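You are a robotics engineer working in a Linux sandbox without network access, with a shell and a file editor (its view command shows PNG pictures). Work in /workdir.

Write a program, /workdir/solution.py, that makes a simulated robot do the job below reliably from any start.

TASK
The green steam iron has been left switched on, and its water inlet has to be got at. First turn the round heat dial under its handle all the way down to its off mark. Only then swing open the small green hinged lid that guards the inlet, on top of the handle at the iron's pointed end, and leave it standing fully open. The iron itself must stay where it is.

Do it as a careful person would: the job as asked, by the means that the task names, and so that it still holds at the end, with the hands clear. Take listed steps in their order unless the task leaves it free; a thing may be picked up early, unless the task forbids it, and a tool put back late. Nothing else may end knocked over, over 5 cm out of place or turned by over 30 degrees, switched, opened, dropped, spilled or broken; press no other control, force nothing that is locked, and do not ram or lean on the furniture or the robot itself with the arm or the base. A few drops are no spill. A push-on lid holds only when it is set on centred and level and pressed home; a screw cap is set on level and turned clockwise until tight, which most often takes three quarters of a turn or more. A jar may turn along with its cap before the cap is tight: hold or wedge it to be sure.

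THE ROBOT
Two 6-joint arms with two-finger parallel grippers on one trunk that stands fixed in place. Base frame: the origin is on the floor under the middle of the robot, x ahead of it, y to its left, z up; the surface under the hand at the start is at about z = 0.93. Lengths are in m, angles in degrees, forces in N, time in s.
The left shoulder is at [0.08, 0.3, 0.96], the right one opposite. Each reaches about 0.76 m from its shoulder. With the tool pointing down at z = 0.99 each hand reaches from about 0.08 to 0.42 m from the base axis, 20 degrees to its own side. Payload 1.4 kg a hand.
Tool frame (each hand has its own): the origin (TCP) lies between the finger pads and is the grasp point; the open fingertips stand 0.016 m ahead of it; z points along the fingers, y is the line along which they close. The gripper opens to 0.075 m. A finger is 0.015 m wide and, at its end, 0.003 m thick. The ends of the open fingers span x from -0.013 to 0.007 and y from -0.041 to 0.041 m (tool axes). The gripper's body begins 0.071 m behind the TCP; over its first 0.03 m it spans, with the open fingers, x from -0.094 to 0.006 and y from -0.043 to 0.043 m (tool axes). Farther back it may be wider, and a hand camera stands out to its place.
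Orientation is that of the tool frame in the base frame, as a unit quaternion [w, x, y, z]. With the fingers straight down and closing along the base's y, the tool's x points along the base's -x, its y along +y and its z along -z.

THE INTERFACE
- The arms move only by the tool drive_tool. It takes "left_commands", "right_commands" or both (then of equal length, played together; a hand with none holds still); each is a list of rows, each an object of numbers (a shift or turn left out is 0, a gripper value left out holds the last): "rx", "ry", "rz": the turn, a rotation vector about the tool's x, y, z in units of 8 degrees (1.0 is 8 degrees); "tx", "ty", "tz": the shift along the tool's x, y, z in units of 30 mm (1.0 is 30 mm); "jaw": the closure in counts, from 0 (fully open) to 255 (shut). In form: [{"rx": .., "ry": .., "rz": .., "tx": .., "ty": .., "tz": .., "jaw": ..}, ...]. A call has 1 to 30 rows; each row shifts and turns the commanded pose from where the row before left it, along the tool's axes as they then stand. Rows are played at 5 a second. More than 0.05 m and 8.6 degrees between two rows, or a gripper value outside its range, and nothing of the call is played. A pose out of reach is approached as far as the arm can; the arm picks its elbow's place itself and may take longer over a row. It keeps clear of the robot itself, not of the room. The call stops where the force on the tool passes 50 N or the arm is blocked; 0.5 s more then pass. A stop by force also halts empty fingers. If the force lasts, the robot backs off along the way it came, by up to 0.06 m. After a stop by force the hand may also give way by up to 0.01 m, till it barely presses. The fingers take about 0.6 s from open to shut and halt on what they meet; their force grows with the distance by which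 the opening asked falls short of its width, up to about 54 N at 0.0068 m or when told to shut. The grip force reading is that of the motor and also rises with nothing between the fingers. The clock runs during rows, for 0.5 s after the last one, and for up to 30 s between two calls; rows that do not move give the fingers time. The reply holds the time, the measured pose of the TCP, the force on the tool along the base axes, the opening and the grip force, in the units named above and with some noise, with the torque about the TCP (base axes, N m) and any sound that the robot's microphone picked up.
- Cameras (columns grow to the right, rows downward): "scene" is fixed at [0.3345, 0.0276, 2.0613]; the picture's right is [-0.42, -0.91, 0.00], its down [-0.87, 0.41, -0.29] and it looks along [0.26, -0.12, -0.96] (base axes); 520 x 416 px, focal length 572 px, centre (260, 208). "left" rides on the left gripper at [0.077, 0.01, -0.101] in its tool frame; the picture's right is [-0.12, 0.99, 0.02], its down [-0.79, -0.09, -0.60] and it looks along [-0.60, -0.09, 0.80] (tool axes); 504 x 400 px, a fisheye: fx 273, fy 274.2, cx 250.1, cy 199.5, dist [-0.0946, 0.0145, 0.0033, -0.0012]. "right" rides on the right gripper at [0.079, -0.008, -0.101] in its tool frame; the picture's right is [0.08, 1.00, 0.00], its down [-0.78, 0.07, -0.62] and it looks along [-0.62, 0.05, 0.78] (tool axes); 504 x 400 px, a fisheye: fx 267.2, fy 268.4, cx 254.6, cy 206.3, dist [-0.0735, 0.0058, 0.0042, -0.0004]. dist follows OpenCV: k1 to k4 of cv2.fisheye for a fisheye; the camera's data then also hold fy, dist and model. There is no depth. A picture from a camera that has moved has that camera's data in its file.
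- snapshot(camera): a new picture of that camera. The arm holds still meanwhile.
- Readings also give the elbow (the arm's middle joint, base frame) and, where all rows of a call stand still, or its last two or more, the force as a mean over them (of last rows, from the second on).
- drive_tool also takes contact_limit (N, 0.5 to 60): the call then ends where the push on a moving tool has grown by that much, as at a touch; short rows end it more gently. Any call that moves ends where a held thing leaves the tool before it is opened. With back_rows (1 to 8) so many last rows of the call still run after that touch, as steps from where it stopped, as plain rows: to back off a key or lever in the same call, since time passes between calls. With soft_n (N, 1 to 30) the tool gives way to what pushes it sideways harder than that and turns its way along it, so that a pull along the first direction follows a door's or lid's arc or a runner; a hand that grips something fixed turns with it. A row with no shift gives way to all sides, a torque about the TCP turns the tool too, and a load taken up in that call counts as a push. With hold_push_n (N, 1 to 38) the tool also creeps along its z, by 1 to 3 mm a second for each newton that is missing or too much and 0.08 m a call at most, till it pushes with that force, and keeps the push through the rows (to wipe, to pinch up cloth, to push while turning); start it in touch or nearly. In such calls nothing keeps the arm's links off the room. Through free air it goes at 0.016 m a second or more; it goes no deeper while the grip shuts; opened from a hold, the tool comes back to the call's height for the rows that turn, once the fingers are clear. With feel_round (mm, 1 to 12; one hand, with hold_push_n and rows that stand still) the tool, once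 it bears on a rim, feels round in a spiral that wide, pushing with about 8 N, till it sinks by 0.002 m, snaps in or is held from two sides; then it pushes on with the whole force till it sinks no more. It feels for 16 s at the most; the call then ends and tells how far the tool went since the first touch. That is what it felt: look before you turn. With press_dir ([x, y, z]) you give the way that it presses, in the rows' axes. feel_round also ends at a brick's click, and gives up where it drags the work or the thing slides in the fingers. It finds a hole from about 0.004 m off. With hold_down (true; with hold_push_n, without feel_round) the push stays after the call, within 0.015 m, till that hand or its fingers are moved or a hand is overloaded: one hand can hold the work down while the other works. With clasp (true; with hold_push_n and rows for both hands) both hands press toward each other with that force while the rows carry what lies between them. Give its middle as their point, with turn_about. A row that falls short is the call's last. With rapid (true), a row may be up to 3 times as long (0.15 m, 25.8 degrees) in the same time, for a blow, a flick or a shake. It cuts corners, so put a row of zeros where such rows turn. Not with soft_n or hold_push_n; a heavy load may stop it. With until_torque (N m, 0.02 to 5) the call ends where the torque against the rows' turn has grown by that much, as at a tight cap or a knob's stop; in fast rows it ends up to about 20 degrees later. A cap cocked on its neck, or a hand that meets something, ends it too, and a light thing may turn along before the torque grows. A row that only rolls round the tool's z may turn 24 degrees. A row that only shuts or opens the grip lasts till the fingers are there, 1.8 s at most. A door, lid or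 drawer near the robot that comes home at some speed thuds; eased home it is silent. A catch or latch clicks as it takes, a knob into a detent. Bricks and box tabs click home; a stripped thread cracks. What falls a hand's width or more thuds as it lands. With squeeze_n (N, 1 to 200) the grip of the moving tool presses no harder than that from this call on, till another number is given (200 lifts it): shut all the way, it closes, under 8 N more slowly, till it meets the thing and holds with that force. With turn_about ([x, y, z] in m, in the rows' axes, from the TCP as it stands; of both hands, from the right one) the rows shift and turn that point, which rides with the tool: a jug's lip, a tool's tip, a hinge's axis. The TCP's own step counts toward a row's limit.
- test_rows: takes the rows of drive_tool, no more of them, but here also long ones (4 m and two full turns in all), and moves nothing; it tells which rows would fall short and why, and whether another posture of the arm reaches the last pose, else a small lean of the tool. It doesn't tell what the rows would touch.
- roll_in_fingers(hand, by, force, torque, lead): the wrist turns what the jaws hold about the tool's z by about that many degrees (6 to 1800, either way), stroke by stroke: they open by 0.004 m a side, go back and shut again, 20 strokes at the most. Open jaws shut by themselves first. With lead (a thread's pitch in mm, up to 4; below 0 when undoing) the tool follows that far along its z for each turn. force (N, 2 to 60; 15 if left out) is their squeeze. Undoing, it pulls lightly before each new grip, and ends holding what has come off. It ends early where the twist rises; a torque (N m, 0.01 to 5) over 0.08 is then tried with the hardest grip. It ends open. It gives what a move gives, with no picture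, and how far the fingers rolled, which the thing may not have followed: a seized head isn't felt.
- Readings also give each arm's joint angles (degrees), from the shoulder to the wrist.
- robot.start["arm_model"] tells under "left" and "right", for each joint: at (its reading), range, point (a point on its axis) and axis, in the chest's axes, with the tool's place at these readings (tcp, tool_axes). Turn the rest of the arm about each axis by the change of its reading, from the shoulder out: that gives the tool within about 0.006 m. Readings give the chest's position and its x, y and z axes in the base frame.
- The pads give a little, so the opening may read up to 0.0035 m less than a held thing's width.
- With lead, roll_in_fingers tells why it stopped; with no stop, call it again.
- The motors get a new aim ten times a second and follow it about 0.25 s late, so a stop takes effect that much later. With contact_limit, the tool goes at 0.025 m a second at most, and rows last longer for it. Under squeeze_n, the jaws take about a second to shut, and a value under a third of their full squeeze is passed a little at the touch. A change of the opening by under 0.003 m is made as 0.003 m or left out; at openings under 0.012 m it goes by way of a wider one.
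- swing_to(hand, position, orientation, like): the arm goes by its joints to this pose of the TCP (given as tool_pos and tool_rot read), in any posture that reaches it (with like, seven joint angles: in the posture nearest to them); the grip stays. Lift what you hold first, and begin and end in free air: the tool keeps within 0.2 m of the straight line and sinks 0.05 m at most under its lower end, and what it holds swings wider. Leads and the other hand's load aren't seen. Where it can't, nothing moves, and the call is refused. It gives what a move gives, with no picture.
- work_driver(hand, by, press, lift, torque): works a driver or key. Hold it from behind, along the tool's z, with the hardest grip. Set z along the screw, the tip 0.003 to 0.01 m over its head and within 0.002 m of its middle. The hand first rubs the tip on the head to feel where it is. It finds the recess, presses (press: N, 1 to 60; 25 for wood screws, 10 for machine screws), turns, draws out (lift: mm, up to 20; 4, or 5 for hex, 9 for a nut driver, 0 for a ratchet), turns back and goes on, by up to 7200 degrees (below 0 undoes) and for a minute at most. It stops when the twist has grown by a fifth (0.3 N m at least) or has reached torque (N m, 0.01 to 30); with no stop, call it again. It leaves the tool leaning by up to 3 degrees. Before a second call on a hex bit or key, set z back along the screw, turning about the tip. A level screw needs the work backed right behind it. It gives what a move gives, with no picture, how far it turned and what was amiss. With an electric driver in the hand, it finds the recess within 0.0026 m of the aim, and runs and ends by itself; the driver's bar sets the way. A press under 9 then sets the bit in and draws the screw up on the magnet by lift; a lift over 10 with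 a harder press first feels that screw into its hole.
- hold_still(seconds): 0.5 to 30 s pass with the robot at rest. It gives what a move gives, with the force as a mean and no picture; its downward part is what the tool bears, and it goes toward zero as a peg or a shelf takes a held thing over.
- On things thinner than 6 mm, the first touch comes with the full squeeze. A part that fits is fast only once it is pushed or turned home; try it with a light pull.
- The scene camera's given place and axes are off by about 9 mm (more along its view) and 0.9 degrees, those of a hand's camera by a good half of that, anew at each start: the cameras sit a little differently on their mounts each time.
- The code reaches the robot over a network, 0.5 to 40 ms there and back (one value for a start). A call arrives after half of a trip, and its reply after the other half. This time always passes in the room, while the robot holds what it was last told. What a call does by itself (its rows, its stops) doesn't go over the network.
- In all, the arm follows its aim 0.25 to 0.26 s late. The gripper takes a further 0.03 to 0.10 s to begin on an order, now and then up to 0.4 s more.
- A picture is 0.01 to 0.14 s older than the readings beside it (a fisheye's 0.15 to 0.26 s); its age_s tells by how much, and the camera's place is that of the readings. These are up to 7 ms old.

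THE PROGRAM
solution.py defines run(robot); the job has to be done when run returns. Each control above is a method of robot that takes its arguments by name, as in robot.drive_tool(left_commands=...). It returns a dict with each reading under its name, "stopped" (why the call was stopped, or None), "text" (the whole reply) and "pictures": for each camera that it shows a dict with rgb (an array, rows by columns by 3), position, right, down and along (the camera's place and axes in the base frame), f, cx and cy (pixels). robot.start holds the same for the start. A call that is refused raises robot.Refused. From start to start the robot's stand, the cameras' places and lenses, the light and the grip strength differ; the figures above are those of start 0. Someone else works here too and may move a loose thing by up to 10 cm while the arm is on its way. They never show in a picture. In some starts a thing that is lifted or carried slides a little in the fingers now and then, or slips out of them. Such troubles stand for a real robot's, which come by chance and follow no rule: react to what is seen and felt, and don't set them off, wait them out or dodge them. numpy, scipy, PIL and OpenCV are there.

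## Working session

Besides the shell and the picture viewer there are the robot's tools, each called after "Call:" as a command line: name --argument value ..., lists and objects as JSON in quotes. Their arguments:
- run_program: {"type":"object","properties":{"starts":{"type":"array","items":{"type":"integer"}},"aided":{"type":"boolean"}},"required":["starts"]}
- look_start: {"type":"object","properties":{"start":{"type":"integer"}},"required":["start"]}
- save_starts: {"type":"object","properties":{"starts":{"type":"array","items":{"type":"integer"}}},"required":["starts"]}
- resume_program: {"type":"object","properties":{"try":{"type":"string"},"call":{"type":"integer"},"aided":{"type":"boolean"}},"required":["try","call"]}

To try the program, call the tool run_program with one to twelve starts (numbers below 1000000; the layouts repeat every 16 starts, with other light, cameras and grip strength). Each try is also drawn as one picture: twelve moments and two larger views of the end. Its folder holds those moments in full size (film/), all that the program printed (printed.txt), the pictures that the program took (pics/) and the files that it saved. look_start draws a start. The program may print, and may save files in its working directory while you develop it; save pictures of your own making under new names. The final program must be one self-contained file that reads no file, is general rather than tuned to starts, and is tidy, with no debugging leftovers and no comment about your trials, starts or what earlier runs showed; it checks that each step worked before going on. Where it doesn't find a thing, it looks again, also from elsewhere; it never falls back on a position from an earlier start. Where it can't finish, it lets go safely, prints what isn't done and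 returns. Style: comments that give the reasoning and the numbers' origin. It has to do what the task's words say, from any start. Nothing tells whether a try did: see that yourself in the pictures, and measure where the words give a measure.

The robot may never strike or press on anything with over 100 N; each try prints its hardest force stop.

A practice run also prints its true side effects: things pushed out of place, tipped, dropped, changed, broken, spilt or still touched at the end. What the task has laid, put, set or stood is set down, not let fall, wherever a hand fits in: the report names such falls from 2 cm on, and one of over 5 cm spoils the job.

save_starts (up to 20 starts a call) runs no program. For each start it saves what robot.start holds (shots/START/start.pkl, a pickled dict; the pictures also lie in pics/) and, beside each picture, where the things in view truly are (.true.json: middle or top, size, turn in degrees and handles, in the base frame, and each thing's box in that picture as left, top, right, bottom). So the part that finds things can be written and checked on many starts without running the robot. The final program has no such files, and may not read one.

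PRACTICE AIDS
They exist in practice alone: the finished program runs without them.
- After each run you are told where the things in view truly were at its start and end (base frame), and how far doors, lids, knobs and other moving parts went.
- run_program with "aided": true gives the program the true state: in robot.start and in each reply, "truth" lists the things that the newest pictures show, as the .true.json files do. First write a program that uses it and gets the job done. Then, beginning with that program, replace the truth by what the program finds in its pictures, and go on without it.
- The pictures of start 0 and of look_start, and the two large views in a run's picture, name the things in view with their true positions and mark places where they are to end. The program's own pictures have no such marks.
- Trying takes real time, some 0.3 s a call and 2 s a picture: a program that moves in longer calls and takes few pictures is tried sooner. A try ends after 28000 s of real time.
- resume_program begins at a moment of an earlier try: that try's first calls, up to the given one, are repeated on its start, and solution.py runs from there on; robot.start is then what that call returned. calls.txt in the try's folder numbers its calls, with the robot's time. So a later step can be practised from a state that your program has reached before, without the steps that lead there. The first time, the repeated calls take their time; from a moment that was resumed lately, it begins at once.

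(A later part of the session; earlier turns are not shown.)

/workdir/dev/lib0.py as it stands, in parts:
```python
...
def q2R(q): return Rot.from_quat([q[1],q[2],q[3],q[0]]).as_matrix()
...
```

```bash
cd /workdir && ls runs/003_start7 runs/003_start7/pics | head -80 | tr '\n' ' '; head -45 runs/003_start7/printed.txt | cut -c1-260; cat > dev/sheet.py <<'E'
import sys,glob,cv2,numpy as np,os
fs=sorted(glob.glob(sys.argv[1]+'/pics/*.png'))
fs=[f for f in fs if not os.path.basename(f).startswith('000')]
a,b=int(sys.argv[2]),int(sys.argv[3]); nc=int(sys.argv[4]) if len(sys.argv)>4 else 4
ims=[]
for f in fs[a:b]:
    im=cv2.imread(f); im=cv2.resize(im,(504,400))
    if 'scene' not in f: im=cv2.rotate(im,cv2.ROTATE_180)
    cv2.putText(im,os.path.basename(f),(5,20),0,0.6,(0,255,255),2); ims.append(im)
while len(ims)%nc: ims.append(ims[0]*0)
cv2.imwrite('m0.png',np.vstack([np.hstack(ims[i:i+nc]) for i in range(0,len(ims),nc)]))
E
python3 dev/sheet.py runs/003_start7 0 12
```

```text
runs/003_start7: calls.txt film film.png log.pkl pics printed.txt solution.py  runs/003_start7/pics: 000_left.json 000_left.png 000_right.json 000_right.png 000_scene.json 000_scene.png 004_right.json 004_right.png 006_right.json 006_right.png 008_right.json 008_right.png 010_right.json 010_right.png 011_scene.json 011_scene.png 013_right.json 013_right.png 015_right.json 015_right.png 016_scene.json 016_scene.png 018_right.json 018_right.png 020_right.json 020_right.png 023_right.json 023_right.png 025_right.json 025_right.png 027_right.json 027_right.png 028_scene.json 028_scene.png 030_right.json 030_right.png 032_right.json 032_right.png 034_right.json 034_right.png 037_right.json 037_right.png 039_right.json 039_right.png 041_right.json 041_right.png 044_right.json 044_right.png 046_right.json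 046_right.png 048_right.json 048_right.png 051_right.json 051_right.png 053_right.json 053_right.png [{'name': 'iron heat dial', 'centre': [0.202, -0.835, 1.012], 'handles': [[0.201, -0.835, 1.014]], 'moves': 'turns', 'axis': [0.0, 0.0, 1.0], 'pivot': [0.201, -0.835, 1.01], 'now': 90.0, 'shut_open': [0.0, 270.0]}, {'name': 'iron filler lid', 'centre': [0.092,
lift t 2.7 cmd [ 0.4478 -0.3004  1.1842] err mm [-1.9 -0.4 -7.3] deg [0.1 1.3 0.2] F [-4.1, -0.4, -5.2] M [-0.02, 0.07, 0.07] w 0.0749 g 0.1 q [-0.3, -8.5, 0.0, 84.3, 45.6, 89.6, -0.1]   []
t: 2.7
left_tool_pos: [0.3971, 0.2998, 0.8858]
left_tool_rot: [0.001, 0.005, 1.0, 0.003]
left_wrist_force: [0.0, -0.7, 0.5]
left_moment: [-0.01, -0.01, -0.03]
left_gripper_width: 0.0749
left_grip_force: 0.1
left_joint angles: [0.3, 26.6, 0.0, 93.2, 60.1, 90.4, -0.3]
left_elbow: [0.198, 0.2991, 1.196]
right_tool_pos: [0.4459, -0.3008, 1.1769]
right_tool_rot: [0.49, -0.001, 0.872, 0.002]
right_wrist_force: [-4.1, -0.4, -5.2]
right_moment: [-0.02, 0.07, 0.07]
right_gripper_width: 0.0749
right_grip_force: 0.1
right_joint angles: [-0.3, -8.5, 0.0, 84.3, 45.6, 89.6, -0.1]
right_elbow: [0.0409, -0.3001, 1.2209]
right joints allow a turn about the tool's z of: [120.0, -120.0]
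chest position: [-0.0, 0.0002, 0.9601]
chest axes: [[1.0, 0.0, 0.0], [0.0, 1.0, 0.0], [0.0, 0.0, 1.0]]
['stopped', 'text', 't', 'left_tool_pos', 'left_tool_rot', 'left_wrist_force', 'left_moment', 'left_gripper_width', 'left_grip_force', 'left_joint angles', 'left_elbow', 'right_tool_pos', 'right_tool_rot', 'right_wrist_force', 'right_moment', 'right_gripper_wi
v0 t 8.3 cmd [ 0.1914 -0.6753  1.13  ] err mm [0.6 0.1 2.9] deg [-0.7 -0.4  0.5] F [-0.7, 2.6, -2.4] M [-0.02, -0.01, 0.01] w 0.0749 g 0.1 q [-65.7, -1.5, 0.0, 82.6, 50.0, 105.4, 13.5]   []
v1 t 9.6 cmd [ 0.1938 -0.7152  1.07  ] err mm [-0.8  1.4  1.4] deg [-0.3 -0.1 -0.5] F [0.8, 0.5, 1.5] M [0.05, 0.02, -0.04] w 0.0749 g 0.1 q [-68.6, 7.1, 0.0, 85.0, 44.0, 103.0, 13.2]   []
v2 t 10.8 cmd [ 0.1962 -0.7551  1.06  ] err mm [-1.6  3.2  0.3] deg [ 0.4  0.1 -0.2] F [-0.8, 3.7, -2.9] M [0.04, 0.02, -0.06] w 0.0749 g 0.1 q [-70.5, 15.5, 0.0, 77.2, 43.9, 101.4, 11.6]   []
v3 t 11.7 cmd [ 0.1974 -0.7751  1.04  ] err mm [-2.   3.9 -0.9] deg [ 0.6  0.3 -0.1] F [-1.2, 5.2, -2.9] M [0.06, 0.0, -0.09] w 0.0749 g 0.1 q [-71.3, 19.3, 0.0, 76.9, 40.5, 100.9, 11.0]   []
v4 t 13.1 cmd [ 0.1974 -0.7751  1.03  ] err mm [-0.9 -0.5 -4.1] deg [ 0.7 -0.  -0.1] F [0.9, -5.2, 1.8] M [0.03, -0.08, 0.01] w 0.0749 g 0.2 q [-70.0, 9.9, 0.0, 101.3, 10.6, 104.3, 8.8]   []
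v5 t 14.2 cmd [ 0.1974 -0.7751  1.045 ] err mm [-0.9 -1.3 -5.6] deg [ 1.  -0.2  0. ] F [1.0, -3.9, 0.5] M [0.09, -0.04, -0.02] w 0.0749 g 0.0 q [-69.3, 5.6, 0.0, 110.8, -4.5, 106.0, 6.6]   []
v6 t 15.8 cmd [ 0.1076 -0.7805  1.08  ] err mm [-2.2  2.3 -0.8] deg [-0.3 -0.3 -0.3] F [1.1, 3.5, -2.7] M [-0.09, -0.01, -0.07] w 0.0749 g 0.0 q [-83.8, 4.7, 0.0, 96.1, 18.9, 92.6, 1.7]   []
v7 t 17.1 cmd [ 0.1082 -0.7905  1.1   ] err mm [-1.5  1.4  1.1] deg [-0.3  0.1 -0.2] F [-0.3, 8.7, -6.2] M [-0.08, -0.03, -0.01] w 0.0749 g 0.0 q [-84.0, 21.9, 0.0, 59.3, 53.5, 92.1, 1.9]   []
v8 t 19.9 cmd [ 0.1451 -0.7382  1.09  ] err mm [-1.3 -0.4 -3.6] deg [ 0.7 -0.1 -0.4] F [-0.7, -0.9, 0.3] M [0.08, -0.05, 0.0] w 0.0749 g 0.0 q [-73.1, -4.6, 0.0, 107.3, 17.9, 93.3, -57.9]   []
v9 t 21.6 cmd [ 0.1962 -0.7551  1.05  ] err mm [-0.7  1.   4.2] deg [-0.  -0.5 -0.1] F [-0.7, -0.1, 1.1] M [0.06, -0.02, 0.02] w 0.0749 g 0.1 q [-64.3, 0.0, 0.0, 119.3, -4.0, 101.0, -84.4]   []
v10 t 23.0 cmd [ 0.1974 -0.7751  1.03  ] err mm [0.1 3.3 5.4] deg [-0.2 -0.5  0. ] F [-0.7, 4.4, 3.1] M [0.25, 0.03, 0.0] w 0.0749 g 0.0 q [-64.7, 10.3, 0.0, 134.1, -49.6, 101.8, -88.7]   []
v11 t 24.5 cmd [ 0.0882 -0.7917  1.06  ] err mm [-1.4  0.8 -4.5] deg [ 0.9 -0.1 -0.5] F [1.2, -3.7, 0.2] M [0.07, -0.02, -0.04] w 0.0749 g 0.0 q [-84.1, 7.3, 0.0, 136.6, -53.1, 83.0, -89.8]   []
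v12 t 26.5 cmd [ 0.0888 -0.8017  1.09  ] err mm [-1.5  2.1 -0.9] deg [-0.1 -0.  -0.3] F [0.6, 1.0, -2.1] M [-0.09, 0.01, -0.04] w 0.0749 g 0.0 q [-87.7, 5.6, 0.0, 96.9, 24.2, 73.1, -102.3]   []
13 unreach 0.050101862178800353
v14 t 27.8 cmd [ 0.1481 -0.7881  1.15  ] err mm [-2.7  2.8  0. ] deg [-0.1 -0.5 -0.3] F [-0.1, -1.8, 2.3] M [0.09, -0.06, -0.02] w 0.0749 g 0.1 q [-76.6, 11.4, 0.0, 71.4, 52.0, 86.4, -113.0]   []
v15 t 32.2 cmd [ 0.1938 -0.7152  1.11  ] err mm [ 0.1 -2.  -3.8] deg [0.7 0.3 0.1] F [1.4, -3.4, 1.2] M [0.07, 0.01, 0.04] w 0.0749 g 0.1 q [-66.9, -1.8, 0.0, 95.4, 28.6, 106.8, 10.2]   []
v16 t 35.7 cmd [ 0.1962 -0.7551  1.05  ] err mm [-1.5  0.   4.3] deg [-0.1 -0.3 -0.1] F [-1.2, 0.5, 0.9] M [0.04, 0.02, 0.02] w 0.0749 g 0.0 q [-67.9, -1.4, 0.0, 119.8, 0.8, 120.1, 106.0]   []
v17 t 37.1 cmd [ 0.1974 -0.7751  1.03  ] err mm [0.1 2.  4.8] deg [-0.2 -0.5  0.2] F [-1.0, 2.6, 3.4] M [0.23, 0.01, 0.04] w 0.0749 g 0.1 q [-67.2, 9.2, 0.0, 135.1, -48.3, 123.9, 93.8]   []
v18 t 38.6 cmd [ 0.0876 -0.7817  1.06  ] err mm [-0.4 -0.8 -3.5] deg [ 0.8 -0.2 -0.1] F [0.0, -4.6, -0.5] M [0.1, -0.03, -0.04] w 0.0749 g 0.0 q [-89.5, 5.6, 0.0, 138.4, -53.2, 97.1, 90.2]   []
v19 t 40.6 cmd [ 0.0888 -0.8017  1.09  ] err mm [-0.3  1.6 -0.6] deg [-0.   0.2 -0.4] F [0.9, 4.5, -2.4] M [-0.06, 0.0, -0.04] w 0.0749 g 0.0 q [-93.5, 7.5, 0.0, 95.0, 22.6, 84.8, 86.1]   []
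v20 t 42.9 cmd [ 0.0389 -0.8047  1.07  ] err mm [0.3 1.7 0.4] deg [ 0.2  0.  -0.5] F [3.3, 0.7, -0.5] M [0.01, 0.06, -0.09] w 0.0749 g 0.1 q [-111.6, 30.0, 0.0, 80.4, 17.6, 25.2, 54.8]   []
21 unreach 0.030026482191500004
```

View /workdir/m0.png

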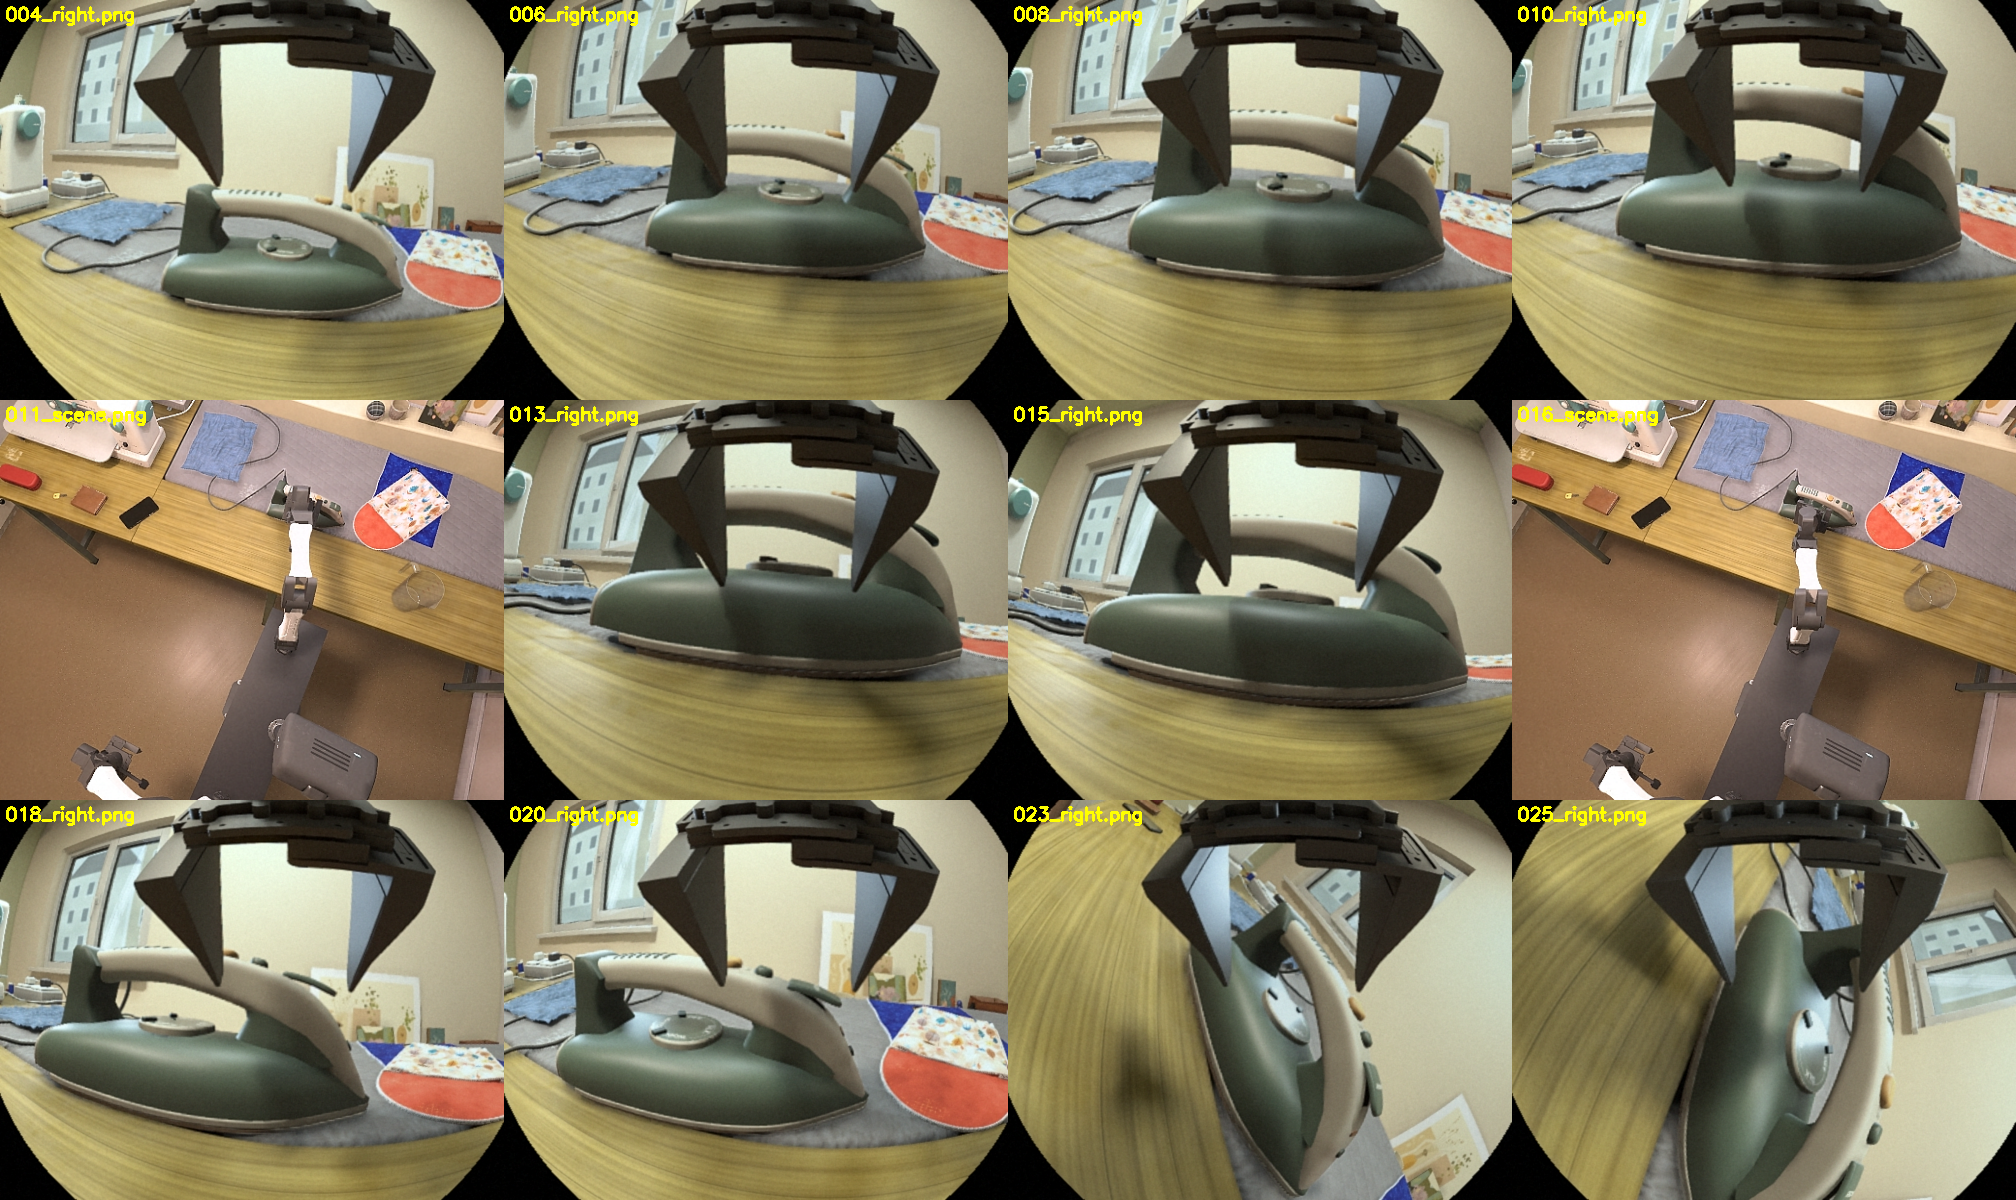

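View /workdir/runs/003_start7/film.png

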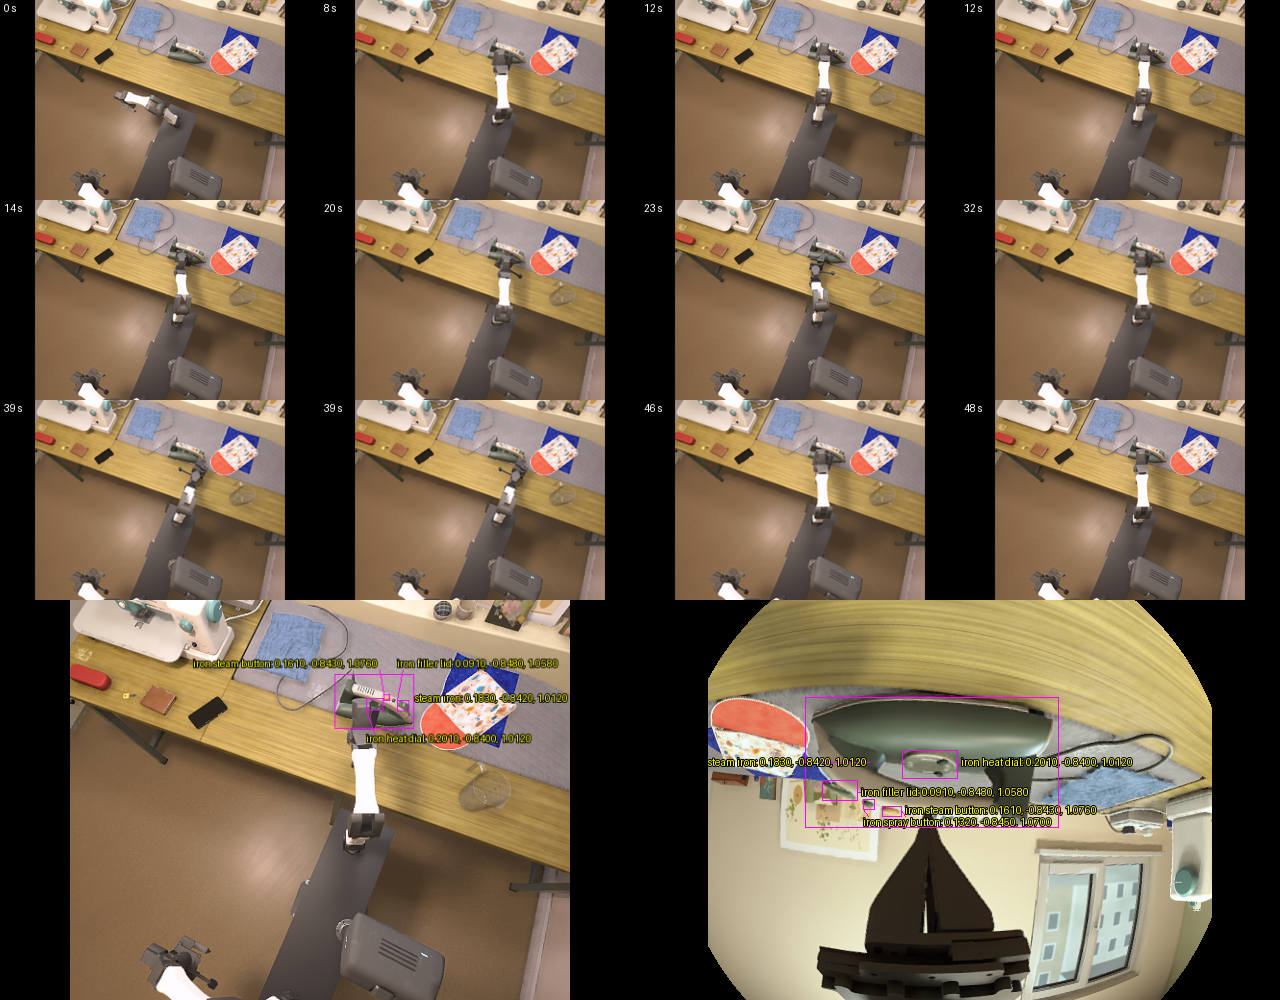

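```bash
cd /workdir && python3 dev/sheet.py runs/003_start7 12 24; python3 - <<'E'
import cv2,numpy as np
def cr(n,x,y,w=110,h=80,k=6):
    im=cv2.rotate(cv2.imread(f'runs/003_start7/pics/{n}_right.png'),cv2.ROTATE_180)
    return cv2.resize(cv2.getRectSubPix(im,(w,h),(x,y)),None,fx=k,fy=k,interpolation=cv2.INTER_CUBIC)
a=[cr('010',285,165),cr('013',288,168),cr('020',182,228),cr('025',297,250,),cr('018',305,195),cr('020',305,200)]
cv2.imwrite('m1.png',np.vstack([np.hstack(a[:3]),np.hstack(a[3:])]))
E
```

```text
(no output)
```

View /workdir/m0.png

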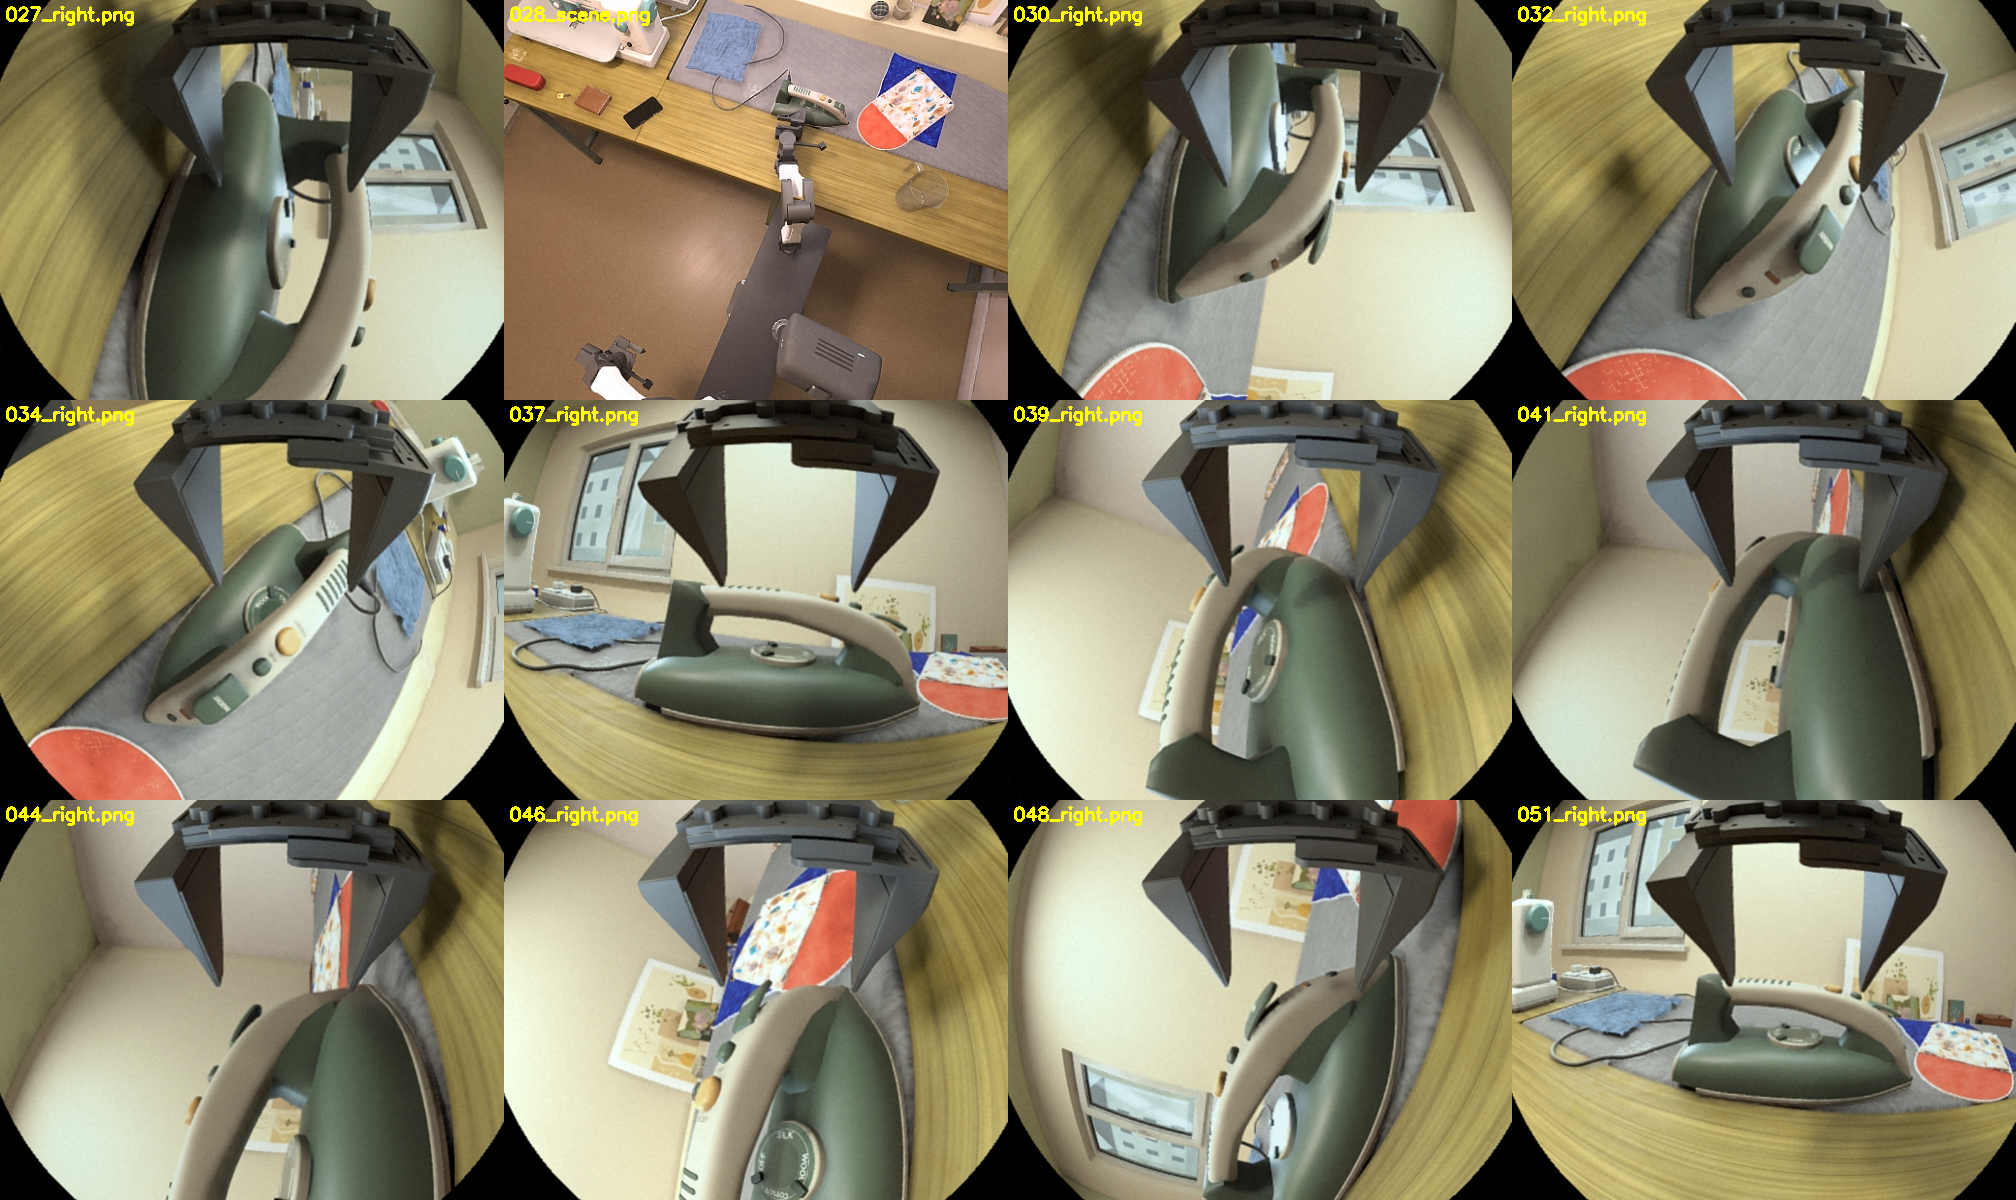

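View /workdir/m1.png

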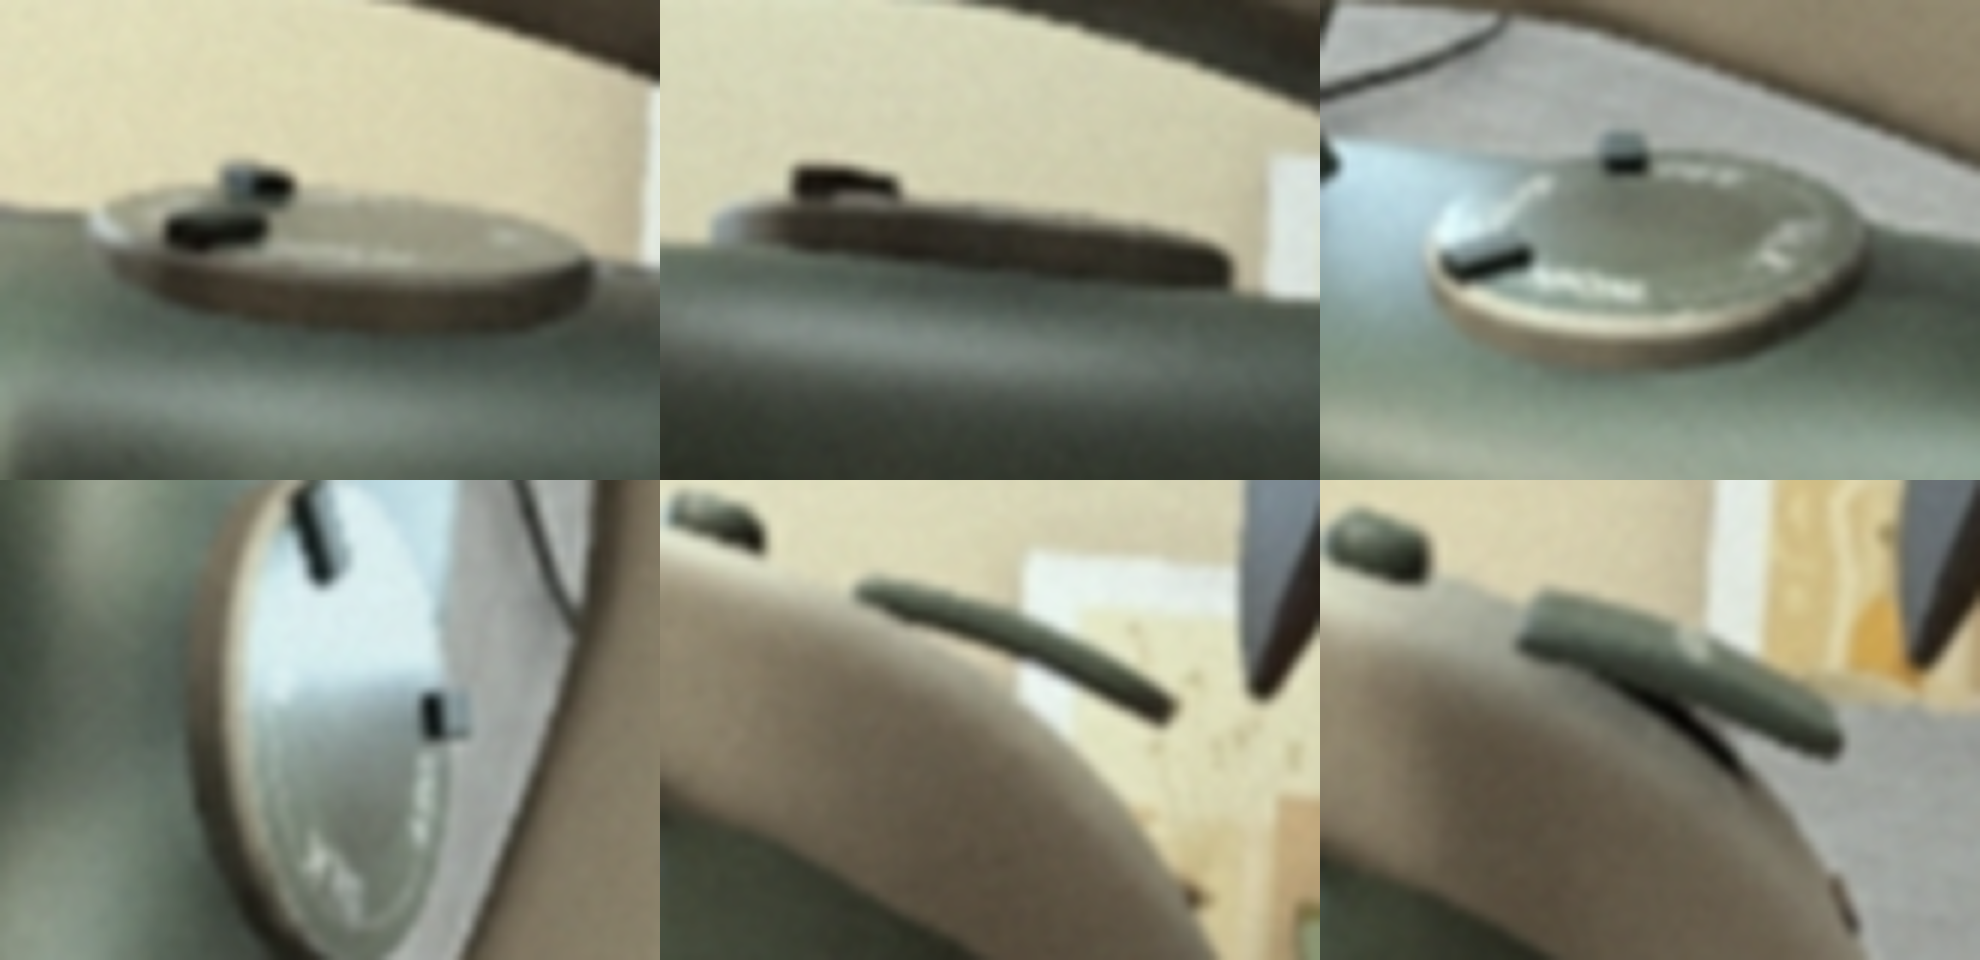

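```bash
cd /workdir && cat >> dev/lib0.py <<'E'
class Cam:
    def __init__(s,pic):
        s.p=np.array(pic['position'],float); u,_,vt=np.linalg.svd(np.column_stack([pic['right'],pic['down'],pic['along']])); s.R=u@vt
        s.f=np.array([pic['f'],pic.get('fy',pic['f'])]); s.c=np.array([pic['cx'],pic['cy']]); s.k=pic.get('dist') if pic.get('model')=='fisheye' else None
        s.rgb=pic.get('rgb')
    def pix(s,X):
        if s.k is None: return X[...,:2]/X[...,2:]*s.f+s.c
        r=np.hypot(X[...,0],X[...,1])+1e-12; t=np.arctan2(r,X[...,2]); t2=t*t; k=s.k
        d=t*(1+t2*(k[0]+t2*(k[1]+t2*(k[2]+t2*k[3]))))
        return X[...,:2]*(d/r)[...,None]*s.f+s.c
    def proj(s,P): return s.pix((np.asarray(P,float)-s.p)@s.R)
    def lray(s,uv):
        m=(np.asarray(uv,float)-s.c)/s.f
        if s.k is None:
            v=np.concatenate([m,np.ones_like(m[...,:1])],-1); return v/np.linalg.norm(v,axis=-1,keepdims=True)
        d=np.linalg.norm(m,axis=-1,keepdims=True)+1e-12; t=d.copy(); k=s.k
        for _ in range(12):
            t2=t*t; t=d/(1+t2*(k[0]+t2*(k[1]+t2*(k[2]+t2*k[3]))))
        return np.concatenate([m/d*np.sin(t),np.cos(t)],-1)
    def ray(s,uv): return s.lray(uv)@s.R.T
E
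cat > dev/chk.py <<'E'
import sys; sys.path.insert(0,'dev')
from lib0 import *
D=pickle.load(open('runs/003_start7/log.pkl','rb'))
S=[l for l in D['log'] if l['kind']=='snap' and l['cam']!='scene']
print(S[3]['rep'].keys()); print(S[3]['rep']['text'])
for t in S[3]['rep']['truth']: print(t)
for l in S: print(l['tag'],[t['pivot'] for t in l['rep']['truth'] if 'pivot' in t][:2])
ims=[]
for i in [0,3,7,9,13,15]:
    l=S[i]; c=Cam(l['rep']['pictures']['right']); im=cv2.resize(c.rgb[:,:,::-1],None,fx=1.3,fy=1.3,interpolation=cv2.INTER_CUBIC)
    for t in l['rep']['truth']:
        if 'iron ' in t['name'] and 'cord' not in t['name']:
            for P in [t['centre']]+t.get('handles',[])+([t['pivot']] if 'pivot' in t else []):
                cv2.circle(im,tuple(int(v) for v in (c.proj(P)+.5)*1.3),2,(0,0,255),-1)
    p=np.array(l['prev']['right_tool_pos']);R=q2R(l['prev']['right_tool_rot'])
    for y in (-.0375,.0375):
        cv2.circle(im,tuple(int(v) for v in (c.proj(p+R@[0,y,.016])+.5)*1.3),2,(0,255,255),-1)
    print(R.T@(c.p-p))
    ims.append(cv2.rotate(im,cv2.ROTATE_180))
cv2.imwrite('m0.png',np.vstack([np.hstack(ims[:3]),np.hstack(ims[3:])]))
def g(im): return (255*(im/255.)**0.5).astype(np.uint8)
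a=[g(S[i]['rep']['pictures']['right']['rgb'][180:400,50:390,::-1]) for i in (-3,-1)]
cv2.imwrite('m1.png',cv2.resize(np.vstack(a),None,fx=3,fy=3,interpolation=cv2.INTER_CUBIC))
E
python3 dev/chk.py
```

```text
dict_keys(['stopped', 'text', 'taken', 'truth', 'pictures'])
taken
{'name': 'iron heat dial', 'centre': [0.202, -0.835, 1.012], 'handles': [[0.201, -0.835, 1.014]], 'moves': 'turns', 'axis': [0.0, 0.0, 1.0], 'pivot': [0.201, -0.835, 1.01], 'now': 90.0, 'shut_open': [0.0, 270.0]}
{'name': 'iron filler lid', 'centre': [0.092, -0.841, 1.058], 'handles': [[0.071, -0.842, 1.051]], 'moves': 'turns', 'axis': [-0.06, 1.0, 0.0], 'pivot': [0.112, -0.84, 1.063], 'now': 15.0, 'shut_open': [0.0, 85.0]}
{'name': 'steam iron', 'centre': [0.183, -0.836, 1.012], 'size': [0.315, 0.143, 0.133], 'yaw': -177.0, 'tilt': 0, 'foot_top_z': [0.946, 1.079]}
{'name': 'iron steam button', 'centre': [0.162, -0.837, 1.076], 'moves': 'slides', 'axis': [0.16, 0.01, -0.99], 'now': -0.0, 'shut_open': [0.0, 0.005]}
v0 [[0.201, -0.835, 1.01], [0.112, -0.84, 1.063]]
v1 [[0.201, -0.835, 1.01], [0.112, -0.84, 1.063]]
v2 [[0.201, -0.835, 1.01], [0.112, -0.84, 1.063]]
v3 [[0.201, -0.835, 1.01], [0.112, -0.84, 1.063]]
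v4 [[0.201, -0.835, 1.01], [0.112, -0.84, 1.063]]
v5 [[0.201, -0.835, 1.01], [0.112, -0.84, 1.063]]
v6 [[0.201, -0.835, 1.01], [0.112, -0.84, 1.063]]
v7 [[0.201, -0.835, 1.01], [0.112, -0.84, 1.063]]
v8 [[0.201, -0.835, 1.01], [0.112, -0.84, 1.063]]
v9 [[0.201, -0.835, 1.01], [0.112, -0.84, 1.063]]
v10 [[0.202, -0.838, 1.01], [0.112, -0.843, 1.063]]
v11 [[0.201, -0.84, 1.01], [0.111, -0.846, 1.063]]
v12 [[0.201, -0.84, 1.01], [0.111, -0.846, 1.063]]
v14 [[0.201, -0.84, 1.01], [0.111, -0.846, 1.063]]
v15 [[0.201, -0.84, 1.01], [0.111, -0.846, 1.063]]
v16 [[0.201, -0.84, 1.01], [0.111, -0.846, 1.063]]
v17 [[0.201, -0.84, 1.01], [0.111, -0.846, 1.063]]
v18 [[0.201, -0.84, 1.01], [0.111, -0.846, 1.063]]
v19 [[0.201, -0.84, 1.01], [0.111, -0.846, 1.063]]
v20 [[0.201, -0.84, 1.01], [0.111, -0.846, 1.063]]
v22 [[0.201, -0.84, 1.01], [0.111, -0.846, 1.063]]
 [[0.201, -0.84, 1.01], [0.111, -0.846, 1.063]]
[ 0.0906168  -0.00068775 -0.10684598]
[ 0.09101509 -0.00064158 -0.1066814 ]
[ 0.09084566 -0.00051056 -0.106716  ]
[ 0.09095703 -0.00065427 -0.10683296]
[ 0.09102492 -0.00088765 -0.10688623]
[ 0.09079995 -0.00071775 -0.1070615 ]
```

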